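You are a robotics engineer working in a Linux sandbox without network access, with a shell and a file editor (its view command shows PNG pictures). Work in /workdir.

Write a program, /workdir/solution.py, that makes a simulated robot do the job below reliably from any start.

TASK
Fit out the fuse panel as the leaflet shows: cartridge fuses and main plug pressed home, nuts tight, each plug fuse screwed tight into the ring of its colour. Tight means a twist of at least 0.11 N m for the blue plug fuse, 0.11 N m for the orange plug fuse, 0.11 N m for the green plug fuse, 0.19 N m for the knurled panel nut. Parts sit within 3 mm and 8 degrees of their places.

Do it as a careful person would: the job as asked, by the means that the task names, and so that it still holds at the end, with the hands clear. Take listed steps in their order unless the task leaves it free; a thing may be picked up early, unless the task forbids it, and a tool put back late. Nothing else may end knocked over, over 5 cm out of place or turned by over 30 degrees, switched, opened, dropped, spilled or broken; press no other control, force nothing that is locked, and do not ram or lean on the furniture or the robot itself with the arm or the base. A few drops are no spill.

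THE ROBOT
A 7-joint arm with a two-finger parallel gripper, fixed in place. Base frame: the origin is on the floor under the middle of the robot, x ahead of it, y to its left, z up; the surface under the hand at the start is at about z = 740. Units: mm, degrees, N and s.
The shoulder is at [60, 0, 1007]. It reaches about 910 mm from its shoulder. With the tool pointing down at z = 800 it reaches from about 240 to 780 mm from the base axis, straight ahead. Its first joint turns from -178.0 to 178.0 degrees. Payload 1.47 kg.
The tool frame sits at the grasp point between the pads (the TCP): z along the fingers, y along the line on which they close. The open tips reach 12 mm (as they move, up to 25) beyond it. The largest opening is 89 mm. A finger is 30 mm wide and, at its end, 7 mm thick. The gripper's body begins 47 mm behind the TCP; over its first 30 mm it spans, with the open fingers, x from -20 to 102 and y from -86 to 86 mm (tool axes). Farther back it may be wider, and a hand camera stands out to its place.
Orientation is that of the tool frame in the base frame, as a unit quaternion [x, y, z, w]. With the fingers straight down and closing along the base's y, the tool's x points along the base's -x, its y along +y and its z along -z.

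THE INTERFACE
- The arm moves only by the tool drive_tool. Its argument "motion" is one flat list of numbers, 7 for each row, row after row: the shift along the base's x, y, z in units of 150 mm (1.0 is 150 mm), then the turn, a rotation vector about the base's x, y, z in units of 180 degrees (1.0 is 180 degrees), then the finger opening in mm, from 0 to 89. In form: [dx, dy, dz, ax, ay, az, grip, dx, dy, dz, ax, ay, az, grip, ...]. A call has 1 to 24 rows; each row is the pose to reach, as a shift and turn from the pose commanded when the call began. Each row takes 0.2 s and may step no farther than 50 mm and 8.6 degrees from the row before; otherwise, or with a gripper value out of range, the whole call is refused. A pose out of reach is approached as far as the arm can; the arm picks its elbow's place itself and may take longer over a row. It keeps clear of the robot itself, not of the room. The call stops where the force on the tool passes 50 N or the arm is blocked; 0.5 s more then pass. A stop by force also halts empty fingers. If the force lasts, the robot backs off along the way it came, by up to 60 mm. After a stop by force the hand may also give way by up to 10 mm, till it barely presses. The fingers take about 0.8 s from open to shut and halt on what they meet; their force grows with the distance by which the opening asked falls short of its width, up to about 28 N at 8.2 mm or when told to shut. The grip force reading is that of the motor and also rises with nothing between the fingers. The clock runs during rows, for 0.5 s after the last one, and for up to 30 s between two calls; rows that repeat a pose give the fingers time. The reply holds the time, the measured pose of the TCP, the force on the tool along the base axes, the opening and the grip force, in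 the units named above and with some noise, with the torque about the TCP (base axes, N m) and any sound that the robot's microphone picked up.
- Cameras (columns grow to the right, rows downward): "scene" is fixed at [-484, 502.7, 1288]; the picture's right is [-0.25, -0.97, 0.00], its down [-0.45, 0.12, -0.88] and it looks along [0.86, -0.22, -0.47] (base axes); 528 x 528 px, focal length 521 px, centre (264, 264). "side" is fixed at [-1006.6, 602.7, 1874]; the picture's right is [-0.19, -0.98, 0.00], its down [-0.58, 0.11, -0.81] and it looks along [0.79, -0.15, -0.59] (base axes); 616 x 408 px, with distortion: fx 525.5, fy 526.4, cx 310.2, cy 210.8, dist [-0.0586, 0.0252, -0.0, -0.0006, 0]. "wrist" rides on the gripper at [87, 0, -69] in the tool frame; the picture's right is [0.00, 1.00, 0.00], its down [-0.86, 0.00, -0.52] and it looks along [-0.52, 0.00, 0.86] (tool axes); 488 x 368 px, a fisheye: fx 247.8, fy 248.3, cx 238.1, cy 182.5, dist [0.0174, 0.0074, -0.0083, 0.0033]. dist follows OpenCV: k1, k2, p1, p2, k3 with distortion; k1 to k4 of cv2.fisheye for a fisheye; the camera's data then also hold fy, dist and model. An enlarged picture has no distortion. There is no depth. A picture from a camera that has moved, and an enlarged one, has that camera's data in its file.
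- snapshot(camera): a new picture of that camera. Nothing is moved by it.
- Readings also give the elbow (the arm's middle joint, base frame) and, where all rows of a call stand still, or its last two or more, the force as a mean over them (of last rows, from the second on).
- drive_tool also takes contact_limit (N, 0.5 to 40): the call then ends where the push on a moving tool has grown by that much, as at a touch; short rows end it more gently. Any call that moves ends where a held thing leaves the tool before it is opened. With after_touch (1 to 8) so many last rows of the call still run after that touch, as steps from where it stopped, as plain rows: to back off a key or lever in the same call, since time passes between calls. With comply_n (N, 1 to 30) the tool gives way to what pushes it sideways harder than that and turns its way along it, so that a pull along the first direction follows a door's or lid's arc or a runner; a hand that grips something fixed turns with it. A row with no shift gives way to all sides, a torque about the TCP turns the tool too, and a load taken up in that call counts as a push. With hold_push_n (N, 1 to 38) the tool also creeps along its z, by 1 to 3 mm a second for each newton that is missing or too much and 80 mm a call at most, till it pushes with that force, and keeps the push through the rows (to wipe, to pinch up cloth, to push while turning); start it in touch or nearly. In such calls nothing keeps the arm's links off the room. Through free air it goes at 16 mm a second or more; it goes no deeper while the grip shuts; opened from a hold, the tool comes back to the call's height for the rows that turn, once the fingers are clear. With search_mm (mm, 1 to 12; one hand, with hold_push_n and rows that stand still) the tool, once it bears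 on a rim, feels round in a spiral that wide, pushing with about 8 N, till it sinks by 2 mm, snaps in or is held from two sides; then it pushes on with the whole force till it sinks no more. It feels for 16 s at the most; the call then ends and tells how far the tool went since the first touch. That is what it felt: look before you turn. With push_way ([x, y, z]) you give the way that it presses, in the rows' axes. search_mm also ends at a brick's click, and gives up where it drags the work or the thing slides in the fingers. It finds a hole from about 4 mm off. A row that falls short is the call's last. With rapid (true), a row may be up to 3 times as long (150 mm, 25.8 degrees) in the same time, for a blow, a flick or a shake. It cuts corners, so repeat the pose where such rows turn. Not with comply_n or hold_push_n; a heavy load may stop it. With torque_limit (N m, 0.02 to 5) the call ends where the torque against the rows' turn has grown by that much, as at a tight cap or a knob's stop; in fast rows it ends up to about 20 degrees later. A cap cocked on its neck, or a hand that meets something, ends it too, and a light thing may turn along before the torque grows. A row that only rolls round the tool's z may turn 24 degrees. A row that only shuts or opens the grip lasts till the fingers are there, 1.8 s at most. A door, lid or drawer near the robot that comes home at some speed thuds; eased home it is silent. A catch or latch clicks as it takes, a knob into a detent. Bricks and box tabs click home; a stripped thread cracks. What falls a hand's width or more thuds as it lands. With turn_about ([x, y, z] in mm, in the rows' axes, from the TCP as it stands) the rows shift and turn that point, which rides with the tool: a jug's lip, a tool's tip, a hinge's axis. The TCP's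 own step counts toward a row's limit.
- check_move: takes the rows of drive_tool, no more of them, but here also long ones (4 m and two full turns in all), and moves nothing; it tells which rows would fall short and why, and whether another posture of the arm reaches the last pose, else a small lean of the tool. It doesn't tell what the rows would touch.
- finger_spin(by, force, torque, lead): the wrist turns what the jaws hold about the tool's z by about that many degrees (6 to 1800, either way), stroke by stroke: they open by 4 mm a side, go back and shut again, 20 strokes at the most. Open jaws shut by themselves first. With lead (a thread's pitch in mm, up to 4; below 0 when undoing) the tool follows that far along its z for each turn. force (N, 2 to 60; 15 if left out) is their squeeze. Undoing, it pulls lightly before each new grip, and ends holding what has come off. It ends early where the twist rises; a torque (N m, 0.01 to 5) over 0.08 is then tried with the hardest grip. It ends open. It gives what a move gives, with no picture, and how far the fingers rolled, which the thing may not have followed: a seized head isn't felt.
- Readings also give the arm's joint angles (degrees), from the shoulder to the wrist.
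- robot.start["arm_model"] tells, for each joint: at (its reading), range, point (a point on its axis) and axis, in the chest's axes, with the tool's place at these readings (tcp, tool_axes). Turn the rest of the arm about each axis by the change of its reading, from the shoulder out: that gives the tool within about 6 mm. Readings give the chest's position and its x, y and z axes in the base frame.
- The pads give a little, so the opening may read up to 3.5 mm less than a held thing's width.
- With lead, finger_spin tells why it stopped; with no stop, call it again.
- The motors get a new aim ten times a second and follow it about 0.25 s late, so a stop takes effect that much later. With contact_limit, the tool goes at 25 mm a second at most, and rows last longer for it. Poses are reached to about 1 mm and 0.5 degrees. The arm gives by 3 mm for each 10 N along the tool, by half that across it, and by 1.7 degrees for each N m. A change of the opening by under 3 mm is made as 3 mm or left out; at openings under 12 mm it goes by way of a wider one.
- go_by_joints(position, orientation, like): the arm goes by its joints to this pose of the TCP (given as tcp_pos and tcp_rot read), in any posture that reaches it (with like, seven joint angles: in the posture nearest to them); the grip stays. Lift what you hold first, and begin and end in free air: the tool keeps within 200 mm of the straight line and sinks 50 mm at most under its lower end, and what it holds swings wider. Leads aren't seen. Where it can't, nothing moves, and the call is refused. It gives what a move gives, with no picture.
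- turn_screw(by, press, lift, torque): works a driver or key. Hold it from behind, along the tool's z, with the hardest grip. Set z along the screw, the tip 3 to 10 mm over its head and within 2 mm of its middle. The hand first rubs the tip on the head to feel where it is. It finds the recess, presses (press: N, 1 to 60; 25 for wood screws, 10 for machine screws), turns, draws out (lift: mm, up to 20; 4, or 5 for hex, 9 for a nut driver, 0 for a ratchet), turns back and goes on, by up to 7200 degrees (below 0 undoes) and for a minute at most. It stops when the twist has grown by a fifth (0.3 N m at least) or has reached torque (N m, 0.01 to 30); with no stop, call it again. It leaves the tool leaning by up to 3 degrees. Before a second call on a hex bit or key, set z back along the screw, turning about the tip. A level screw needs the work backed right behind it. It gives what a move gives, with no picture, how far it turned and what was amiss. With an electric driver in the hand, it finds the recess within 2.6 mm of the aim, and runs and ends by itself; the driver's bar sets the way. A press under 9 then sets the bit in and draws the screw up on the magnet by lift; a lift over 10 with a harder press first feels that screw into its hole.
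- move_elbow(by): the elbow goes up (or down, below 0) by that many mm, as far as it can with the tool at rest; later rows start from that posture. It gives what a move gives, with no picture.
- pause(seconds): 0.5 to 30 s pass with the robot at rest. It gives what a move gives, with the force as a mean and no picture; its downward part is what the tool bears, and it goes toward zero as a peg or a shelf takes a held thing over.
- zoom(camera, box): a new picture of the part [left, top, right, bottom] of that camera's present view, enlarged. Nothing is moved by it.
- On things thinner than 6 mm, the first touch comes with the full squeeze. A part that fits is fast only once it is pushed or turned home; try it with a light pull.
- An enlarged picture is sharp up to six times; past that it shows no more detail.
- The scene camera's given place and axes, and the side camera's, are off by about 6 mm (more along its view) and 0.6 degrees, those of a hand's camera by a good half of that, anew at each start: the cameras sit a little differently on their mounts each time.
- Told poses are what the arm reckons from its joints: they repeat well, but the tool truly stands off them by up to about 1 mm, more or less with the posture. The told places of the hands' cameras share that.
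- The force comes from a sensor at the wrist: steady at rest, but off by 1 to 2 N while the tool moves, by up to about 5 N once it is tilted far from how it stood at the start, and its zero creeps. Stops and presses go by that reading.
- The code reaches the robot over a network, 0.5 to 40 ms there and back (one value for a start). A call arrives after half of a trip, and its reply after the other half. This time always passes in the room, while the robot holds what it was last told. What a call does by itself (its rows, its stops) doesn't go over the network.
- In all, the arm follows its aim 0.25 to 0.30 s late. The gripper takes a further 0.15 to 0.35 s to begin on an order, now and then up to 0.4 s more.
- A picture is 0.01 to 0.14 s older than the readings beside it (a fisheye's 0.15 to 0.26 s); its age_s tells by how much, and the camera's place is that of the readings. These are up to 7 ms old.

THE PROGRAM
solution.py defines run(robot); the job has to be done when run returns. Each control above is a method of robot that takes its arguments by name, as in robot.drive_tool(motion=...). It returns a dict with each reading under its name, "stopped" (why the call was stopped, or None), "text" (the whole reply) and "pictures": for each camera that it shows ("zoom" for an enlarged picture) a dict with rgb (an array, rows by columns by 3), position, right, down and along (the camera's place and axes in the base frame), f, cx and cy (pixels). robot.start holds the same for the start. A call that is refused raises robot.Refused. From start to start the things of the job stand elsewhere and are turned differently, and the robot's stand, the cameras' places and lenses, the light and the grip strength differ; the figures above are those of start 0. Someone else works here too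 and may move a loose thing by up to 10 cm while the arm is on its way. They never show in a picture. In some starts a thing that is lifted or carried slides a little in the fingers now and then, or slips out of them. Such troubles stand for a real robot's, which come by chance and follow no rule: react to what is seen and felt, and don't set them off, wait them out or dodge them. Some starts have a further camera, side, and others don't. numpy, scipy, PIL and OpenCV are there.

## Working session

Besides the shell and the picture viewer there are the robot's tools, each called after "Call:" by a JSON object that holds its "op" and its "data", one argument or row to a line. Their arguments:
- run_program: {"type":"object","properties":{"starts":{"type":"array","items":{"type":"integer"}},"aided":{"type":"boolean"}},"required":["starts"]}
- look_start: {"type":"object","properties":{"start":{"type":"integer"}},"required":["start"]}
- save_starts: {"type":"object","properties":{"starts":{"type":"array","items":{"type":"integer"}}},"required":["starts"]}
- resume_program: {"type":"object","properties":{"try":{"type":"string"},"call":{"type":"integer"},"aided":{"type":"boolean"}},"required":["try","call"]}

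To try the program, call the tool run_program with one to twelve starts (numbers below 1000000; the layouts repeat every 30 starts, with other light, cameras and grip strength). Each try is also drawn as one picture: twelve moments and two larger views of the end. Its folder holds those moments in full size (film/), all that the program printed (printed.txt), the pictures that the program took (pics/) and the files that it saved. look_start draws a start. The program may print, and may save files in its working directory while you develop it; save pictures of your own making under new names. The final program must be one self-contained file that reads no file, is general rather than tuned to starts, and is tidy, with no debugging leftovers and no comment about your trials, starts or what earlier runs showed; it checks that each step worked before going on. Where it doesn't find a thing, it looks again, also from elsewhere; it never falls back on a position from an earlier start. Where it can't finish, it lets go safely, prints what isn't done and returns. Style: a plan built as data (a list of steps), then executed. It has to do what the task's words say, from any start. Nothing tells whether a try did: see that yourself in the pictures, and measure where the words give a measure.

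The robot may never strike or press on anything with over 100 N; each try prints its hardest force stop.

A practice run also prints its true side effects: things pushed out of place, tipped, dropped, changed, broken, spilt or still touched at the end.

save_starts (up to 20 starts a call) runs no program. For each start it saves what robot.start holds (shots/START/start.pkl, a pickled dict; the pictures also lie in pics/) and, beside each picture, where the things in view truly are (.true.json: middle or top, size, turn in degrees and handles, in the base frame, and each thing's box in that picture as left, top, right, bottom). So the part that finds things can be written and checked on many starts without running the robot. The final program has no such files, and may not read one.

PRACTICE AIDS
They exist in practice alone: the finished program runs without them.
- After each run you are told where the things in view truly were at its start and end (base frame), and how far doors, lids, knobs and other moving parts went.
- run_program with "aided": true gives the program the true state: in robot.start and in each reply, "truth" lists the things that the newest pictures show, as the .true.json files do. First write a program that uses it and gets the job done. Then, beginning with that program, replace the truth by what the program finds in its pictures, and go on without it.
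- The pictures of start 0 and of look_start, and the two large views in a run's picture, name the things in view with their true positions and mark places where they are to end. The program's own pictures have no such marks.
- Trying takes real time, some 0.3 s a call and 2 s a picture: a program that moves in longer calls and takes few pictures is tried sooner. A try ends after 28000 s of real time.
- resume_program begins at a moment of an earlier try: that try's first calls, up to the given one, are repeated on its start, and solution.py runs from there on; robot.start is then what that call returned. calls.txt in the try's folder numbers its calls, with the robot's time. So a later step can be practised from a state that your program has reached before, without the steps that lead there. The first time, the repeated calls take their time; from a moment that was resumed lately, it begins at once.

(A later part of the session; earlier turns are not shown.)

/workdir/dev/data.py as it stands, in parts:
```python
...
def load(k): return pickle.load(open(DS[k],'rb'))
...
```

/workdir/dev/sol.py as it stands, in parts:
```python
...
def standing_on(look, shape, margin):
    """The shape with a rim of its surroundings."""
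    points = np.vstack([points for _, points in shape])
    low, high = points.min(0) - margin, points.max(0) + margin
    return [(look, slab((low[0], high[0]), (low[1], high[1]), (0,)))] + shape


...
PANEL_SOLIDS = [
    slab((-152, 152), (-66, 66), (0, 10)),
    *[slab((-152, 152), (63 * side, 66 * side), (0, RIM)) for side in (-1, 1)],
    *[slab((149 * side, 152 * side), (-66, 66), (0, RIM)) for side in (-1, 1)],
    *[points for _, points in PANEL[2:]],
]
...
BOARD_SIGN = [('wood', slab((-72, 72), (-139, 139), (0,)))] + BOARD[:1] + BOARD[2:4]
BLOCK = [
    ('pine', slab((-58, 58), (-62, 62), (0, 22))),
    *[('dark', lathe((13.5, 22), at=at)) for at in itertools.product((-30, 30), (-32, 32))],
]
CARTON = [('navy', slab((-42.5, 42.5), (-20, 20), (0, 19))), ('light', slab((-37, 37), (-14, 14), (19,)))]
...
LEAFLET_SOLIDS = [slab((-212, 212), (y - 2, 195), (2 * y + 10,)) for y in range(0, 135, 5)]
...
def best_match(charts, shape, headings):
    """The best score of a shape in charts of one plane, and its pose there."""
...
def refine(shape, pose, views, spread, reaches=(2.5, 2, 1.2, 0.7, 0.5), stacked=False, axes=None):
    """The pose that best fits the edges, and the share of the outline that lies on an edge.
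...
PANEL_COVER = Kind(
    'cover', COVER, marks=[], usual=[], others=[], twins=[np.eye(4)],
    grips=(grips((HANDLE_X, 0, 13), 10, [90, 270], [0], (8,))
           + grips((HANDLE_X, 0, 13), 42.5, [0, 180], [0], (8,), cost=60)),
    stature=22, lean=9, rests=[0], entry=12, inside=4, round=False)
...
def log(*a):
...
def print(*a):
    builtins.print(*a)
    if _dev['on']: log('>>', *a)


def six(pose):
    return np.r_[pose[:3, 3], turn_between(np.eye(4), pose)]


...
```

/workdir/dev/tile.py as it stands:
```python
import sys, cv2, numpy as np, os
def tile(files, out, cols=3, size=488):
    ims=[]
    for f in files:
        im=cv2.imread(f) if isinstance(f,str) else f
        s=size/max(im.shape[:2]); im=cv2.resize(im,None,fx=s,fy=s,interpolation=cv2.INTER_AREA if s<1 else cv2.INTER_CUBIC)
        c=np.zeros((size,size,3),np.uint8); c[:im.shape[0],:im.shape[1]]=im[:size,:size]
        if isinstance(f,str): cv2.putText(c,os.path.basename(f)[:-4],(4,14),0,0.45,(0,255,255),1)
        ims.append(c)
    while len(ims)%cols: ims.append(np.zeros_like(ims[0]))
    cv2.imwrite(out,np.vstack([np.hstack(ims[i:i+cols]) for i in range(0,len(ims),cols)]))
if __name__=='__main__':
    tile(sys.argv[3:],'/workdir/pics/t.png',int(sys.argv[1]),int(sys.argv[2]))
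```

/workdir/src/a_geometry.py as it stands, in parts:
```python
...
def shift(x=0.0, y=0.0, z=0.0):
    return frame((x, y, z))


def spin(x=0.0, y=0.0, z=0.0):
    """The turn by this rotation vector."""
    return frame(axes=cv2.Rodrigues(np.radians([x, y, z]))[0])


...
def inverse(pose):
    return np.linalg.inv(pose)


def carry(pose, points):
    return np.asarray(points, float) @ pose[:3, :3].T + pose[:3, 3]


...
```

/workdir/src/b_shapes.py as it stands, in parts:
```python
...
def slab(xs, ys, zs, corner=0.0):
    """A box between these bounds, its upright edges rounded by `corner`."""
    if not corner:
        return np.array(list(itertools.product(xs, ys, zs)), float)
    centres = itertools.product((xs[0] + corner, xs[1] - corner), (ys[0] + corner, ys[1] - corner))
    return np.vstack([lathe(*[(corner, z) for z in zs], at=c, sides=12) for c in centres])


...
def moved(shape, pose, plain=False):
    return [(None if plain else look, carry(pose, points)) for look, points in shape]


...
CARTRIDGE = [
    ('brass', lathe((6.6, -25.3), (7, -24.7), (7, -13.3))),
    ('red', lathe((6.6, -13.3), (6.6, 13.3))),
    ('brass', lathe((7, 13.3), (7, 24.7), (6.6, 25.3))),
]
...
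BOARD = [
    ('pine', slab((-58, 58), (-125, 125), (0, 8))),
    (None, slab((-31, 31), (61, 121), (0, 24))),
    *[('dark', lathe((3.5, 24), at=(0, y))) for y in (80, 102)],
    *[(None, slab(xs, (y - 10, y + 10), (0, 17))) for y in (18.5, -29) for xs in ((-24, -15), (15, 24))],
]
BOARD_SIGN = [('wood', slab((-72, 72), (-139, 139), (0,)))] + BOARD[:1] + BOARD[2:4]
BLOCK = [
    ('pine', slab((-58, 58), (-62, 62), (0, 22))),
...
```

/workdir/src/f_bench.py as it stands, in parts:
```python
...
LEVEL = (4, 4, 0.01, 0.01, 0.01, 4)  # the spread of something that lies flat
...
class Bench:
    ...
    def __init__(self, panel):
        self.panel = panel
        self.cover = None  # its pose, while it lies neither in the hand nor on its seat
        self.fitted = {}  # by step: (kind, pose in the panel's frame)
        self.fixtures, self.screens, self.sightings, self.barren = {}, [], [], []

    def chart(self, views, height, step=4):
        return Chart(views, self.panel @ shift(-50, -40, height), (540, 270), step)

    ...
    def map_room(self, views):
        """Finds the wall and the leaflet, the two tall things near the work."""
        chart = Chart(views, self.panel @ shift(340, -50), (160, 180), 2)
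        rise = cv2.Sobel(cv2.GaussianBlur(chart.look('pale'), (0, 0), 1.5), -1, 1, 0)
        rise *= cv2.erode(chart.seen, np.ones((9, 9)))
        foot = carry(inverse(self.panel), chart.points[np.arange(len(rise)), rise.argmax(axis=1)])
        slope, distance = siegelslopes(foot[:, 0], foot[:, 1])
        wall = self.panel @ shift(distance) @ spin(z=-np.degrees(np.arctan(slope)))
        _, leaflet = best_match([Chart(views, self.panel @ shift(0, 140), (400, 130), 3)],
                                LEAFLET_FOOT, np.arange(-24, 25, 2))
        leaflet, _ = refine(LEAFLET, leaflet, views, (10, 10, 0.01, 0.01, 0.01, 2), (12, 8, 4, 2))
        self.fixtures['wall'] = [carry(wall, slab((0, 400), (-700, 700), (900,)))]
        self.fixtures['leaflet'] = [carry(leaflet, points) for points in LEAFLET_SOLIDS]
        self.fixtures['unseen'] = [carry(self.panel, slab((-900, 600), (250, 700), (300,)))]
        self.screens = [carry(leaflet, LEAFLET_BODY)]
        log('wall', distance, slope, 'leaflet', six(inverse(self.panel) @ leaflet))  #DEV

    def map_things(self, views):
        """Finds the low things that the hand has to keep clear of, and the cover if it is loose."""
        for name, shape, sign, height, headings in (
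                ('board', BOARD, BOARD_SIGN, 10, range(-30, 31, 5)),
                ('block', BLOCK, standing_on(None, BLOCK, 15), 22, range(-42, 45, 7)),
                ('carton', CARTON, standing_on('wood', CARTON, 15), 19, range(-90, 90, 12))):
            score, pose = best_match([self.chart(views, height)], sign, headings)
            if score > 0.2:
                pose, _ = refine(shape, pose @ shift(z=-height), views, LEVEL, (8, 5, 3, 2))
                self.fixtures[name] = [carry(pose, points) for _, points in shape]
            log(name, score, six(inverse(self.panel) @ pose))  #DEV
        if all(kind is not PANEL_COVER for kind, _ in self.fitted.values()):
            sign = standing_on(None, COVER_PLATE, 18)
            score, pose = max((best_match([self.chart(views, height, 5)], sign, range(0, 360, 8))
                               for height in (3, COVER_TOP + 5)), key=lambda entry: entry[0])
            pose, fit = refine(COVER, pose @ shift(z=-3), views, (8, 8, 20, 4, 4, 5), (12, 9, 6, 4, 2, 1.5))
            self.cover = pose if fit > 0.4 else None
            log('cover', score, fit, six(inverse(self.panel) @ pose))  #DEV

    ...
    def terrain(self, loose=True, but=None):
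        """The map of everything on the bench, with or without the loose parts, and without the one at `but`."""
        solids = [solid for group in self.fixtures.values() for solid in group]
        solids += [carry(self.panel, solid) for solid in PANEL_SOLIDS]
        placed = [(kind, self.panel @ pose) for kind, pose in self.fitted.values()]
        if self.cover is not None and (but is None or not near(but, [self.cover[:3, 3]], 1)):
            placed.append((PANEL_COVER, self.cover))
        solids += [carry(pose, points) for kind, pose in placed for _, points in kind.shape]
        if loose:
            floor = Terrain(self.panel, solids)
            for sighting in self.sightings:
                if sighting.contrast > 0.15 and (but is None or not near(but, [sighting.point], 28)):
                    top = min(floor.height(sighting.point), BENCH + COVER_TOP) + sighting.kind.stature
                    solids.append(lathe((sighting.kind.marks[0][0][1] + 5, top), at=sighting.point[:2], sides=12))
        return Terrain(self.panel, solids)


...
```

```bash
cd /workdir; cat src/h_fitting.py src/z_dev.py dev/build.py dev/data.py
```

```text
# ---------------------------------------------------------------- fitting parts to the panel

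@dataclass(frozen=True)
class Press:
    force: float


@dataclass(frozen=True)
class Screw:
    pitch: float
    torque: float


@dataclass(frozen=True, eq=False)
class Step:
    title: str
    kind: Optional[Kind]  # None for the plug fuse of the ring's colour
    seat: np.ndarray  # the part's final pose in the panel's frame
    fasten: Union[Press, Screw, None] = None


SEARCH = [(0, 0), (1, 0), (-1, 0), (0, 1), (0, -1), (2, 0), (-2, 0), (1, 1), (-1, -1), (1, -1), (-1, 1)]


class Fitter(Handler):
    """Carries out the steps of a plan."""

    ATTEMPTS = 7
    STROKE_END = 168.0

    def insert(self, step):
        """Puts the load into its seat and returns its pose there, or None if this grip will not do."""
        arm, bench, kind, load = self.arm, self.bench, step.kind, self.load
        for _ in range(3):
            tools, cost = self.seat_costs(kind, [inverse(load.held)], [load.width], bench.panel @ step.seat)
            if not np.isfinite(cost.min()):
                return None
            self.travel(within_reach(shift(z=kind.entry + 24) @ tools[cheapest(cost)]), rest=2)
            view = self.check_load()
            pose, panel = arm.pose @ load.held, bench.panel
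            if kind is not PANEL_COVER:
                view = self.camera.snapshot()
                view.cover.append(carry(pose, kind.points))
                panel = bench.follow_panel([view])
                if panel is None:
                    raise Trouble('the panel has moved')
            goal = kind.nearest(pose, panel @ step.seat) @ inverse(load.held)
            keep('insert', [view], bench, step.title, pose, arm.pose)  #DEV
            if np.linalg.norm(turn_between(tools[cheapest(cost)], goal)) < 5 and self.feel_in(kind, goal):
                return arm.pose @ load.held
        raise Trouble(f'the {kind.name} did not go in')

    def feel_in(self, kind, goal):
        """Lowers the load at the goal, and a little beside it if it lands on the rim."""
        arm = self.arm
        ahead = unit(goal[:3, 0] * (1, 1, 0))
        for along, across in SEARCH:
            trial = shift(*0.9 * (along * ahead + across * np.cross(UP, ahead))) @ goal
            for gap in (9, 5.5, 2.5):
                if not arm.reach(within_reach(shift(z=kind.entry + gap) @ trial) if gap > 6 else shift(z=kind.entry + gap) @ trial, 8):
                    raise Trouble(f'the {kind.name} did not get over its seat')
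            unloaded, start = arm.force, arm.pose
            arm.reach(shift(z=-4) @ trial, 1.3, contact_limit=3.5)
            if not arm.holding:
                raise Trouble(f'the {kind.name} has slipped out')
            log('  felt', (along, across), 'height', arm.pose[2, 3] - goal[2, 3], 'side', (start[:3, 3] - trial[:3, 3])[:2], (arm.pose[:3, 3] - goal[:3, 3])[:2], arm.force)  #DEV
            reached = arm.bear(kind.push, unloaded) if kind.push else arm.pose
            if reached[2, 3] - goal[2, 3] < kind.inside:
                return True
            arm.reach(shift(z=4) @ arm.pose, 4)
        arm.reach(shift(z=14) @ arm.pose, 7)
        return False

    def bring(self, step, pose=None):
        """Fetches a part, takes a better hold of it if need be, and puts it into its seat."""
        for _ in range(4):
            pose = self.locate(step.kind) if pose is None else pose
            self.pick(step.kind, pose, self.bench.panel @ step.seat)
            pose = self.insert(step)
            if pose is not None:
                return pose
            self.set_down()
        raise Trouble(f'no grip takes the {step.kind.name} to its seat')

    def upright_tool(self, step, roll):
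        """The plain grip, from straight above, on a seated part: the one nearest to this roll."""
        grip = min(step.kind.grips, key=lambda grip: grip.cost)
        tools = self.bench.panel @ step.seat @ np.array(step.kind.twins) @ grip.tool
        _, rolls, lean, _ = posture(tools)
        return tools[np.argmin(np.abs(rolls - roll) + 1000 * ((lean > 3) | (np.abs(rolls) > self.STROKE_END)))], grip.width

    def press(self, step):
        """Presses a part home with the shut fingertips, which also tell how deep it sits."""
        arm = self.arm
        tool, _ = self.upright_tool(step, arm.stance[5])
        crown = carry(self.bench.panel @ step.seat, step.kind.points)[:, 2].max()
        tool[2, 3] = crown + tip_reach(0)
        self.travel(within_reach(shift(z=26) @ tool), rest=0)
        arm.fingers(0)
        arm.reach(shift(z=14) @ tool, 6, contact_limit=4)
        unloaded = arm.force
        arm.reach(shift(z=-4) @ tool, 1.5, contact_limit=4)
        for force in (step.fasten.force, step.fasten.force + 10):
            height = arm.bear(force, unloaded)[2, 3] - tool[2, 3]
            log('  pressed', force, 'height', height)  #DEV
            if height < 1.5:
                break
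        self.withdraw()
        if abs(height) > 1.5 + 1.5 * (height < 0):
            raise Trouble(f'the {step.kind.name} is not pressed home')

    def turn(self, held, degrees, stride, pitch=0.0, **limits):
        """Turns the gripped part clockwise about its own axis; returns how far it went."""
        arm, before = self.arm, self.arm.joints[6]
        count = max(1, int(np.ceil(abs(degrees) / stride)))
        arm.drive([arm.aim @ held @ shift(z=-pitch * turn / 360) @ spin(z=-turn) @ inverse(held)
                   for turn in np.arange(1, count + 1) * degrees / count], **limits)
        return arm.joints[6] - before

    def tighten(self, held, torque, slack):
        """Turns on in small steps while the part resists. True once it bears the torque."""
        arm = self.arm
        for count in range(25):
            twist = arm.twist - slack
            log('    twist', twist, arm.joints[6], arm.force, arm.pose[2, 3])  #DEV
            if twist > torque:
                arm.rest(1)
                if arm.twist - slack > torque - 0.03:
                    return True
            elif arm.joints[6] > self.STROKE_END + 3 or (count >= 3 and twist < 0.06):
                break
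            self.turn(held, 3, 1.5)
        return False

    def screw(self, step, pose):
        """Turns a part down its thread, stroke by stroke, until it is tight."""
        arm, kind, thread = self.arm, step.kind, step.fasten
        seat = self.bench.panel @ step.seat
        tool, width = self.upright_tool(step, -self.STROKE_END)
        centred = shift(z=(inverse(tool) @ seat)[2, 3]) @ DOWN
        left = pose[2, 3] - seat[2, 3]
        if self.load and posture(arm.pose)[2] < 7 and apart(self.load.held, centred) < 3:
            held, self.load, stride = self.load.held, None, 8
        else:
            if self.load:
                self.let_go()
            tool = shift(z=left) @ tool
            arm.fingers(width + self.RELEASE)
            self.travel(within_reach(shift(z=35) @ tool), rest=0)
            self.close_on(tool, width)
            held, stride = centred, 18
        slack = []
        while left > -3:
            room = self.STROKE_END - arm.joints[6]
            if room < 6:
                arm.fingers(width + self.RELEASE)
                slack.append(arm.twist)
                if held is not centred:
                    part = arm.pose @ held
                    held, stride = centred, 18
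                    arm.reach(frame(part[:3, 3], (swing(part[:3, 2], UP) @ arm.pose @ DOWN)[:3, :3]) @ inverse(centred), 2)
                self.turn(centred, -30 * ((arm.joints[6] + self.STROKE_END + 2) // 30), 24)
                slack.append(arm.twist)
                arm.fingers(0)
                if not -3.5 < arm.width - width < 2.5:
                    raise Trouble(f'the {kind.name} is no longer between the fingers')
                continue
            free = (left - 1.2) / thread.pitch * 360
            degrees, pace = (min(room, free), stride) if free > 20 else (room, 7)
            went = self.turn(held, degrees, pace, thread.pitch, torque_limit=0.1)
            left -= went * thread.pitch / 360
            log('  stroke', went, 'left', left, 'z', arm.pose[2, 3], arm.force, 'twist', arm.twist, arm.width, arm.reply['stopped'])  #DEV
            if arm.reply['stopped'] or arm.twist > 0.1:
                if self.tighten(held, thread.torque, np.mean(slack + [0])):
                    self.let_go()
                    return
            elif went < degrees - 15:
                raise Trouble('the wrist does not turn')
        raise Trouble(f'the {kind.name} turns without getting tight')

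    def inspect(self, step):
        """The pose of the part on or near the step's seat, or None; the panel is seen along with it."""
        bench, kind = self.bench, step.kind
        seat = bench.panel @ step.seat
        if kind is PANEL_COVER:
            pose, views = self.examine_cover(seat)
            if pose is not None:
                bench.follow_panel(views, PANEL_CASE[:1] + moved(COVER_PLATE[:1], step.seat, True) + PANEL_TOPS)
            return pose
        shown = [(look, points) for look, points in kind.shape
                 if seat[2, 3] < BENCH + RIM or carry(seat, points)[:, 2].max() > BENCH + COVER_TOP + 3]
        first = self.look_at(seat[:3, 3] + 8 * UP, kind.radius + 18)
        views = [first, self.look_at(seat[:3, 3] + 8 * UP, kind.radius + 18, first)]
        wide = self.camera.snapshot()
        wide.cover.append(carry(shift(z=3) @ seat, kind.points))
        bench.follow_panel([wide])
        pose, quality = measure(kind, shown, [bench.panel @ step.seat], views, 9, (3, 3, 4, 6, 6, 6))
        log('inspect', quality, np.array(kind.miss(pose, bench.panel @ step.seat)), (inverse(bench.panel) @ pose)[:3, 3] - step.seat[:3, 3], report(self, kind, pose))  #DEV
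        return kind.tidy(pose) if quality > 0.4 else None

    def sits(self, step, pose, highest):
        if pose is None:
            return False
        aside, above, askew = step.kind.miss(pose, self.bench.panel @ step.seat)
        return aside < 2.5 and -3 < above < highest and askew < (2 if step.kind is PANEL_COVER else 7)

    def ring_colour(self, step):
        """The colour of the ring round a socket."""
        middle = self.bench.panel @ shift(*step.seat[:2, 3], COVER_TOP)
        ring = carry(middle, lathe((23.7, 0)))
        views = []
        for _ in range(2):
            views.append(self.look_at(middle[:3, 3], 45, *views))
            shares = {colour: sample(views[-1].look(colour), views[-1].project(ring)).mean() for colour in COLOURS}
            second, best = sorted(shares, key=shares.get)[-2:]
            log('ring', shares)  #DEV
            if shares[best] > shares[second] + 0.25:
                return best
        raise Trouble('the colour of the ring is not clear')

    def attempt(self, step, again):
        bench, kind = self.bench, step.kind
        pose = self.inspect(step) if again else None
        if not self.sits(step, pose, kind.inside if step.fasten else 2):
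            pose = self.bring(step, pose)
        if isinstance(step.fasten, Screw):
            self.screw(step, pose)
        elif self.load:
            self.let_go()
        if isinstance(step.fasten, Press):
            self.press(step)
        bench.fitted[step.title] = (kind, step.seat)
        try:
            pose = self.inspect(step)
        finally:
            del bench.fitted[step.title]
        if not self.sits(step, pose, 2):
            raise Trouble(f'the {kind.name} does not sit right')
        bench.forget(pose[:3, 3])
        bench.fitted[step.title] = (kind, inverse(bench.panel) @ pose)
        if kind is PANEL_COVER:
            bench.cover = None

    def carry_out(self, step):
        """Does one step; after a mishap it frees the hand, looks round again and tries anew."""
        for number in range(self.ATTEMPTS):
            try:
                log('=====', step.title, number)  #DEV
                if number:
                    self.free_hand()
                if self.bench is None:
                    self.begin()
                if number or not self.surveys:
                    self.survey()
                if step.kind is None:
                    step = replace(step, kind=PLUG_FUSES[self.ring_colour(step)])
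                self.attempt(step, number > 0)
                return True
            except Trouble as trouble:
                print(f'{step.title}: {trouble}')
        return False

    def finish(self):
        """Lets go of anything held and takes the hand well clear of the work."""
        try:
            self.free_hand()
            if self.bench is not None:
                self.travel(from_stance(np.r_[self.hub(), 0, 0, np.clip(self.arm.stance[5], -90, 90)]))
        except Trouble as trouble:
            print(f'while clearing the hand: {trouble}')


# ---------------------------------------------------------------- the job

PLAN = [
    *[Step(f'cartridge fuse {number}', CARTRIDGE_FUSE, shift(*at, 23) @ spin(y=90), Press(force=15))
      for number, at in enumerate(CLIPS, 1)],
    Step('cover', PANEL_COVER, shift(z=RIM)),
    *[Step(f'nut {number}', PANEL_NUT, shift(*at, 44.3), Screw(pitch=1.0, torque=0.28))
      for number, at in enumerate(STUDS, 1)],
    *[Step(f'plug fuse {number}', None, shift(*at, 35), Screw(pitch=3.6, torque=0.19))
      for number, at in enumerate(SOCKETS, 1)],
    Step('main plug', PLUG, shift(*MAIN_SOCKET, 45) @ spin(z=90), Press(force=22)),
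]


def run(robot):
    fitter = Fitter(robot)
    remaining = list(PLAN)
    remaining = prepare(fitter, remaining)  #DEV
    while remaining and fitter.carry_out(remaining[0]):
        print(f'done: {remaining.pop(0).title}')
    fitter.finish()
    if remaining:
        print('not done: ' + ', '.join(step.title for step in remaining))


# ---------------------------------------------------------------- development only
import builtins, pickle, time, os
np.set_printoptions(precision=2, suppress=True, linewidth=200)
_dev = dict(log=None, trace=None, arm=None, n=0, t0=time.time(), truth={}, on=False)


def log(*a):
    s = ' '.join(f'{v:.2f}' if isinstance(v, (float, np.floating)) else str(v) for v in a)
    if not _dev['on']:
        if _dev.get('say'): builtins.print(s)
        return
    t = _dev['arm'].reply['t']
    for f in (_dev['log'], _dev['trace']): builtins.print(f'{t:.0f}/{time.time() - _dev["t0"]:.0f}', s, file=f, flush=True)


def print(*a):
    builtins.print(*a)
    if _dev['on']: log('>>', *a)


def six(pose):
    return np.r_[pose[:3, 3], turn_between(np.eye(4), pose)]


def trace(arm, rows, last, limits):
    if not _dev['on']: return
    r = arm.reply; known = ('t', 'tcp_pos', 'tcp_rot', 'contact_force', 'moment', 'width', 'grasp_force', 'joint angles', 'elbow', 'chest position', 'chest axes', "joints allow a turn about the tool's z of")
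    extra = [l for l in r['text'].split('\n') if l.split(':')[0] not in known and not l.startswith('truth')]
    builtins.print('   ', r['t'], len(rows), limits or '', 'p', arm.pose[:3, 3], 'lag', last[:3, 3] - arm.pose[:3, 3], 'F', r['contact_force'], 'Mz', r['moment'][2], 'w', r['width'], 'q', np.round(r['joint angles']).astype(int), extra, file=_dev['trace'], flush=True)
    odd = [l for l in extra if not l.startswith(('mean force', 'stops so far')) and 'grew by' not in l]
    if odd: log('      !', odd)


def draw(tag, views, shape, pose, stacked=False):
    if not _dev['on']: return
    ims = []
    for view in views[:5]:
        z = 2 if view.fisheye else 1
        im = np.ascontiguousarray(cv2.resize(view.picture['rgb'][:, :, ::-1], None, fx=z, fy=z, interpolation=cv2.INTER_CUBIC))
        m = edge_marks(view, ordered(shape, pose, view, stacked), pose, 0.7)
        for u, w in zip((view.project(carry(pose, m[:, :3])) + .5) * z - .5, m[:, 7]): cv2.circle(im, (int(u[0] * 16), int(u[1] * 16)), 14, (0, 255, 0) if w > .2 else (255, 0, 255), -1, cv2.LINE_AA, 4)
        ims.append(im)
    h = max(i.shape[0] for i in ims); _dev['n'] += 1
    cv2.imwrite(f'd{_dev["n"]:03d}_{_dev["arm"].reply["t"]:.0f}_{tag.split()[-1]}.jpg', np.hstack([np.pad(i, ((0, h - i.shape[0]), (0, 0), (0, 0))) for i in ims]), [1, 85])


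def keep(tag, views, bench, *more):
    if not _dev['on']: return
    _dev['n'] += 1
    pickle.dump(dict(views=[(v.picture, v.cover) for v in views], fix=views[0].eye.fix, wood=views[0].eye.wood, panel=bench.panel, fitted={k: (v[0].name, v[1]) for k, v in bench.fitted.items()}, more=more), open(f'k{_dev["n"]:03d}_{tag}.pkl', 'wb'))


def report(handler, kind, pose):
    s = f'at {carry(inverse(handler.bench.panel), pose[:3, 3]).round(1)} tilt {angle(pose[:3, 2], UP):.1f}'
    name = {'nut': 'knurled panel nut', 'cover': 'panel cover'}.get(kind.name, kind.name)
    c = carry(pose, (0, 0, 11.3)) if kind is PANEL_COVER else pose[:3, 3]
    T = [t for t in _dev['truth'] if t['name'] == name]
    if T:
        t = min(T, key=lambda t: np.linalg.norm(c - t['centre'])); s += f' err {(c - t["centre"]).round(1)} t{t.get("tilt")}'
    return s


def prepare(fitter, steps):
    _dev.update(on=True, log=open('log.txt', 'w'), trace=open('trace.txt', 'w'), arm=fitter.arm, t0=time.time())
    call = fitter.arm.call

    def spy(control, **kw):
        r = call(control, **kw)
        if 'truth' in r and r.get('pictures'): _dev['truth'] = r['truth']
        if control in ('zoom', 'snapshot'):
            p = list(r['pictures'].values())[0]; a = fitter.arm
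            builtins.print('    pic', control, 'cam-reading', np.array(p['position']) - (a.pose @ fitter.camera.mount)[:3, 3], file=_dev['trace'], flush=True)
        return r
    fitter.arm.call = spy
    return steps
import sys,glob,re
final='--final' in sys.argv
out=''
for f in sorted(glob.glob('/workdir/src/*.py')):
    if final and f.endswith('_dev.py'): continue
    for l in open(f):
        if '#DEV' in l and final: continue
        out+=l
open('/workdir/solution.py','w').write(out); open('/workdir/dev/sol.py','w').write(out)
import pickle,glob,numpy as np
from scipy.spatial.transform import Rotation as Rot
fs=sorted(glob.glob('/workdir/runs/009*/data.pkl')+glob.glob('/workdir/runs/010*/data.pkl'),key=lambda f:int(f.split('start')[1].split('/')[0]))
DS={int(f.split('start')[1].split('/')[0]):f for f in fs}
def load(k): return pickle.load(open(DS[k],'rb'))
def th(D,name): return [t for t in D['truth'] if t['name']==name]
import cv2, sys, time
sys.path.insert(0,'/workdir/dev')
import sol as S
from tile import tile
np.set_printoptions(precision=2,suppress=True,linewidth=200)
def toolof(r): return S.frame(r['tcp_pos'],Rot.from_quat(r['tcp_rot']).as_matrix())
def mk(r,p,eye):
    T=toolof(r); return S.View(p,eye,[S.carry(T,s) for s in S.finger_solids(r['width'])+[S.PALM]])
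def truepose(t,z=None):
    c=np.array(t['centre'],float)
    if z is not None: c[2]=z
    return S.shift(*c)@S.spin(z=t.get('yaw',0))
def overlay(view,shape,pose,z=2,stacked=False,reach=1.,im=None,crop=None):
    if im is None: im=cv2.resize(view.picture['rgb'][:,:,::-1],None,fx=z,fy=z,interpolation=cv2.INTER_CUBIC)
    im=np.ascontiguousarray(im)
    m=S.edge_marks(view,S.ordered(shape,pose,view,stacked),pose,reach)
    P=view.project(S.carry(pose,m[:,:3]))
    for u,w in zip((P+.5)*z-.5,m[:,7]): cv2.circle(im,(int(u[0]*16),int(u[1]*16)),14,(0,255,0) if w>.2 else (255,0,255),-1,cv2.LINE_AA,4)
    cs,_=cv2.findContours(cv2.resize((1-view.seen()).astype(np.uint8),None,fx=z,fy=z,interpolation=cv2.INTER_NEAREST),cv2.RETR_LIST,cv2.CHAIN_APPROX_NONE); cv2.drawContours(im,cs,-1,(255,255,0),1)
    return im
```

View /workdir/start0/pics/000_scene.png

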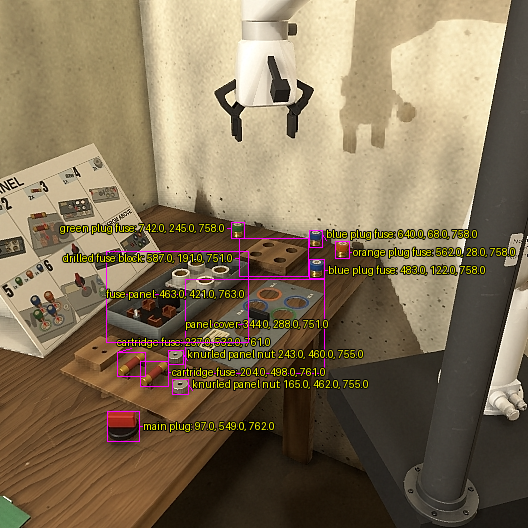

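```bash
cd /workdir; python3 - <<'E'
import re
p='src/b_shapes.py'; s=open(p).read()
s=s.replace("""BOARD_SIGN = [('wood', slab((-72, 72), (-139, 139), (0,)))] + BOARD[:1] + BOARD[2:4]
""","""BOARD_SIGN = [(None, slab((-50, 50), (-70, 60), (0,))),
              *[piece for y in (18.5, -29) for piece in moved(CARTRIDGE, shift(0, y, 21) @ spin(y=90))]]
""")
open(p,'w').write(s)
E
cat dev/s3.py; cat dev/s4.py; cat dev/s1.py; cat dev/pr.sh
```

```text
from data import *
from sol import *
ims=[]
ON=[('wood',slab((-170,170),(-84,84),(0,)))]+COVER
for k in range(20):
    st=pickle.load(open(f'/workdir/shots/{k}/start.pkl','rb')); t0=time.time()
    V={c:(mk(st,p,Eye(p)) if c=='wrist' else View(p,Eye(p))) for c,p in st['pictures'].items()}
    s=f'{k} '
    if k in DS: s+='true %s %s '%(th(load(k),'panel cover')[0]['centre'][:2],th(load(k),'panel cover')[0]['yaw'])
    for names in(['wrist'],['scene'],['side']):
        C=Chart([V[n] for n in names],shift(400,200,BENCH+3),(500,600),4); best=(-9,)
        for h in range(0,360,6):
            pose=C.plane@spin(z=h); out=[C.project(carry(pose,p))-C.half/C.step for _,p in ON]
            reach=int(np.abs(np.vstack(out)).max()+2); lab=paint([o+reach for o in out],(2*reach+1,)*2)
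            m=[]
            for name in('wood','grey','light','ring'):
                own=np.array([False]+[l==name for l,_ in ON])[lab].astype(np.float32); rest=(lab>0)-own
                m.append(cv2.filter2D(C.look(name),-1,own/own.sum()-rest/rest.sum(),borderType=cv2.BORDER_CONSTANT))
            sc=np.prod(np.clip(m,0.02,1),0)**.25; at=np.unravel_index(sc.argmax(),sc.shape)
            if sc[at]>best[0]: best=(sc[at],C.points[at][:2],h,np.array(m)[:,at[0],at[1]])
        s+='| %.2f %s %d %s'%(best[0],best[1].astype(int),best[2],best[3].round(1))
    print(s,'%.1f'%(time.time()-t0))
from data import *
from sol import *
D=load(11); print(D['start']['arm_model']); print({k:v for k,v in D['views'][4][2].items() if k!='rgb'}); print(D['views'][4][1]['text'])
M=[];J=[]
for k in DS:
    D=load(k)
    for v in D['views']:
        T=toolof(v[1]); V=View(v[2],None); M.append(inverse(T)@V.told)
        z,x,p=T[:3,2],T[:3,0],T[:3,3]; rad=unit((p-[60,0,0])*[1,1,0]); u=unit(rad-z*(rad@z)); w=p-247*z-76*u
        J.append([k,np.degrees(np.arctan2(np.cross(u,x)@z,u@x)),*v[1]['joint angles'],np.linalg.norm(w-[60,0,1007]),'out of' in v[1]['text']])
m=frame(np.mean([a[:3,3] for a in M],0),Rot.from_matrix([a[:3,:3] for a in M]).mean().as_matrix()); print(m)
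E=np.array([np.r_[(a@inverse(m))[:3,3],turn_between(m,a)] for a in M]); print(E.std(0),np.abs(E).max(0))
J=np.array(J); d=wrap(J[:,8]-J[:,1]); print('j7-roll',np.percentile(d,[0,5,50,95,100])); print(J[np.argsort(-J[:,9])[:8]]); print(J[np.argsort(-abs(d))[:4]])
from data import *
import json,glob
for k in range(20):
    T={}
    for f in glob.glob(f'/workdir/shots/{k}/pics/*.true.json'):
        for t in json.load(open(f))['things']: T[(t['name'],tuple(t['centre']))]=t
    st=pickle.load(open(f'/workdir/shots/{k}/start.pkl','rb'))
    if k in DS: T={(t["name"],tuple(t["centre"])):t for t in load(k)["truth"]}
    if not any(t["name"]=="fuse panel" for t in T.values()): print(k,"no panel",st["tcp_pos"],list(st["pictures"])); continue
    p=[t for t in T.values() if t['name']=='fuse panel'][0]; P=truepose(p,740); I=S.inverse(P)
    s=f"{k} P{p['centre'][:2]} {p['yaw']} tcp{np.round(S.carry(I,st['tcp_pos']))} cams {list(st['pictures'])}\n   "
    for t in sorted(T.values(),key=lambda t:t['name']):
        if t['name'] in('fuse panel',): continue
        c=S.carry(I,t['centre']); s+=f"{t['name'].split()[0][:4]}{t['name'].split()[-1][:3]}({c[0]:.0f},{c[1]:.0f},{c[2]:.0f}"+(f" t{t['tilt']}" if t.get('tilt',0)>3 else '')+(f" y{S.wrap(t.get('yaw',0)-p['yaw']):.0f}" if any(w in t['name'] for w in('cover','board','block','leaf','cartr')) else '')+") "
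    print(s)
#!/bin/bash
# compact print of a run's output
sed -e "s/\"joints allow a turn[^\"]*\",\? \?//" -e "s/'stops so far[^']*'//" -e 's/ q \[[^]]*\]//' -e "s/stop None //" -e "/^zoom/d" -e "s/'mean force: /'mf /" runs/$1*/printed.txt | cut -c1-${2:-220}
```

```bash
cd /workdir; python3 - <<'E'
p='src/f_bench.py'; s=open(p).read()
old=s[s.index("        for name, shape, sign, height, headings in ("):s.index("        if all(kind is not PANEL_COVER for kind, _ in self.fitted.values()):")]
new='''        for name, shape, sign, height, headings in (
                ('board', BOARD, BOARD_SIGN, 21, range(-30, 31, 5)),
                ('block', BLOCK, standing_on(None, BLOCK, 15), 22, range(-42, 45, 7)),
                ('carton', CARTON, standing_on('wood', CARTON, 15), 19, range(-90, 90, 12))):
            score, pose = best_match([self.chart(views, height)], sign, headings)
            guesses = [pose @ shift(z=-height)] if score > 0.25 else []
            guesses += [self.things[name][1]] if name in self.things else []
            if guesses:
                pose, fit = max((refine(shape, guess, views, LEVEL, (12, 8, 5, 3, 2)) for guess in guesses),
                                key=lambda entry: entry[1])
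                if fit > 0.5 or name not in self.things:
                    self.things[name] = (shape, pose)
                log(name, score, fit, six(inverse(self.panel) @ pose))  #DEV
'''
s=s.replace(old,new)
s=s.replace("self.fixtures, self.screens, self.sightings, self.barren = {}, [], [], []","self.things = {}  # by name: (shape, pose)\n        self.tall, self.screens, self.sightings, self.barren = [], [], [], []")
s=s.replace("""        self.fixtures['wall'] = [carry(wall, slab((0, 400), (-700, 700), (900,)))]
        self.fixtures['leaflet'] = [carry(leaflet, points) for points in LEAFLET_SOLIDS]
        self.fixtures['unseen'] = [carry(self.panel, slab((-900, 600), (250, 700), (300,)))]
""","""        unseen = carry(self.panel, slab((-900, 600), (250, 700), (300,)))
        self.tall = [unseen, carry(wall, slab((0, 400), (-700, 700), (900,))),
                     *[carry(leaflet, solid) for solid in LEAFLET_SOLIDS]]
""")
s=s.replace("""        solids = [solid for group in self.fixtures.values() for solid in group]
        solids += [carry(self.panel, solid) for solid in PANEL_SOLIDS]
""","""        solids = self.tall + [carry(self.panel, solid) for solid in PANEL_SOLIDS]
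        solids += [carry(pose, points) for shape, pose in self.things.values() for _, points in shape]
""")
open(p,'w').write(s)
E
python3 dev/build.py; cd dev; python3 - <<'E'
from data import *
D=load(7); print(D.keys()); print([(v[0],v[2].get('model')) for v in D['views']]); 
for t in D['truth']: print(t)
E
```

```text
dict_keys(['views', 'truth', 'start'])
[('survey', 'fisheye'), ('survey', 'fisheye'), ('survey', 'fisheye'), ('calib', None), ('calib', None), ('calib', None), ('calib', None), ('cartridge fuse', None), ('cartridge fuse', None), ('main plug', None), ('knurled panel nut', None), ('knurled panel nut', None), ('panel cover', None), ('orange plug fuse', None), ('blue plug fuse', None), ('blue plug fuse', None), ('green plug fuse', None)]
{'name': 'panel cover', 'centre': [498.0, 222.0, 751.0], 'size': [304.0, 132.0, 23.0], 'yaw': -42.0, 'tilt': 0, 'foot_top_z': [740.0, 763.0]}
{'name': 'cartridge fuse', 'centre': [354.0, 453.0, 761.0], 'size': [51.0, 14.0, 14.0], 'yaw': -45.0, 'tilt': 8, 'foot_top_z': [753.0, 769.0]}
{'name': 'cartridge fuse', 'centre': [388.0, 487.0, 761.0], 'size': [51.0, 14.0, 14.0], 'yaw': -45.0, 'tilt': 8, 'foot_top_z': [753.0, 769.0]}
{'name': 'knurled panel nut', 'centre': [506.0, 552.0, 747.0], 'size': [24.0, 24.0, 15.0], 'yaw': -5.0, 'tilt': 0, 'foot_top_z': [740.0, 755.0]}
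{'name': 'knurled panel nut', 'centre': [447.0, 453.0, 751.0], 'size': [24.0, 24.0, 15.0], 'yaw': -167.0, 'tilt': 53, 'foot_top_z': [733.0, 769.0]}
{'name': 'blue plug fuse', 'centre': [713.0, -10.0, 758.0], 'size': [33.0, 33.0, 36.0], 'yaw': -146.0, 'tilt': 0, 'foot_top_z': [740.0, 776.0]}
{'name': 'orange plug fuse', 'centre': [823.0, 243.0, 758.0], 'size': [33.0, 33.0, 36.0], 'yaw': -20.0, 'tilt': 0, 'foot_top_z': [740.0, 776.0]}
{'name': 'green plug fuse', 'centre': [786.0, 33.0, 755.0], 'size': [33.0, 33.0, 36.0], 'yaw': 33.0, 'tilt': 80, 'foot_top_z': [729.0, 781.0]}
{'name': 'blue plug fuse', 'centre': [613.0, 26.0, 758.0], 'size': [33.0, 33.0, 36.0], 'yaw': -131.0, 'tilt': 0, 'foot_top_z': [740.0, 776.0]}
{'name': 'main plug', 'centre': [291.0, 349.0, 762.0], 'size': [43.0, 43.0, 44.0], 'yaw': -61.0, 'tilt': 0, 'foot_top_z': [740.0, 784.0]}
{'name': 'fuse parts board', 'centre': [375.0, 474.0, 752.0], 'size': [116.0, 250.0, 24.0], 'yaw': -45.0, 'tilt': 0, 'foot_top_z': [740.0, 764.0]}
{'name': 'projector bulb carton', 'centre': [311.0, 721.0, 749.0], 'size': [85.0, 40.0, 19.0], 'yaw': -41.0, 'tilt': 0, 'foot_top_z': [740.0, 759.0]}
{'name': 'green mailer right inner wall', 'centre': [145.0, 644.0, 741.0], 'handles': [[162.0, 627.0, 741.0]], 'moves': 'turns', 'axis': [-0.71, -0.71, 0.0], 'pivot': [122.0, 667.0, 741.0], 'now': -0.0, 'shut_open': [90.0, 0.0]}
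{'name': 'green mailer right wall top', 'centre': [120.0, 669.0, 741.0], 'moves': 'turns', 'axis': [-0.71, -0.71, 0.0], 'pivot': [118.0, 672.0, 741.0], 'now': -0.0, 'shut_open': [90.0, 0.0]}
{'name': 'fuse panel', 'centre': [605.0, 350.0, 763.0], 'size': [304.0, 132.0, 46.0], 'yaw': -45.0, 'tilt': 0, 'foot_top_z': [740.0, 785.0]}
{'name': 'green mailer right outer wall', 'centre': [95.0, 694.0, 741.0], 'moves': 'turns', 'axis': [-0.71, -0.71, 0.0], 'pivot': [72.0, 718.0, 741.0], 'now': -0.0, 'shut_open': [90.0, 0.0]}
{'name': 'fuse panel leaflet', 'centre': [749.0, 533.0, 873.0], 'size': [420.0, 193.0, 265.0], 'yaw': -51.0, 'tilt': 0, 'foot_top_z': [740.0, 1005.0]}
{'name': 'drilled fuse block', 'centre': [728.0, 120.0, 751.0], 'size': [116.0, 124.0, 22.0], 'yaw': -45.0, 'tilt': 0, 'foot_top_z': [740.0, 762.0]}
```

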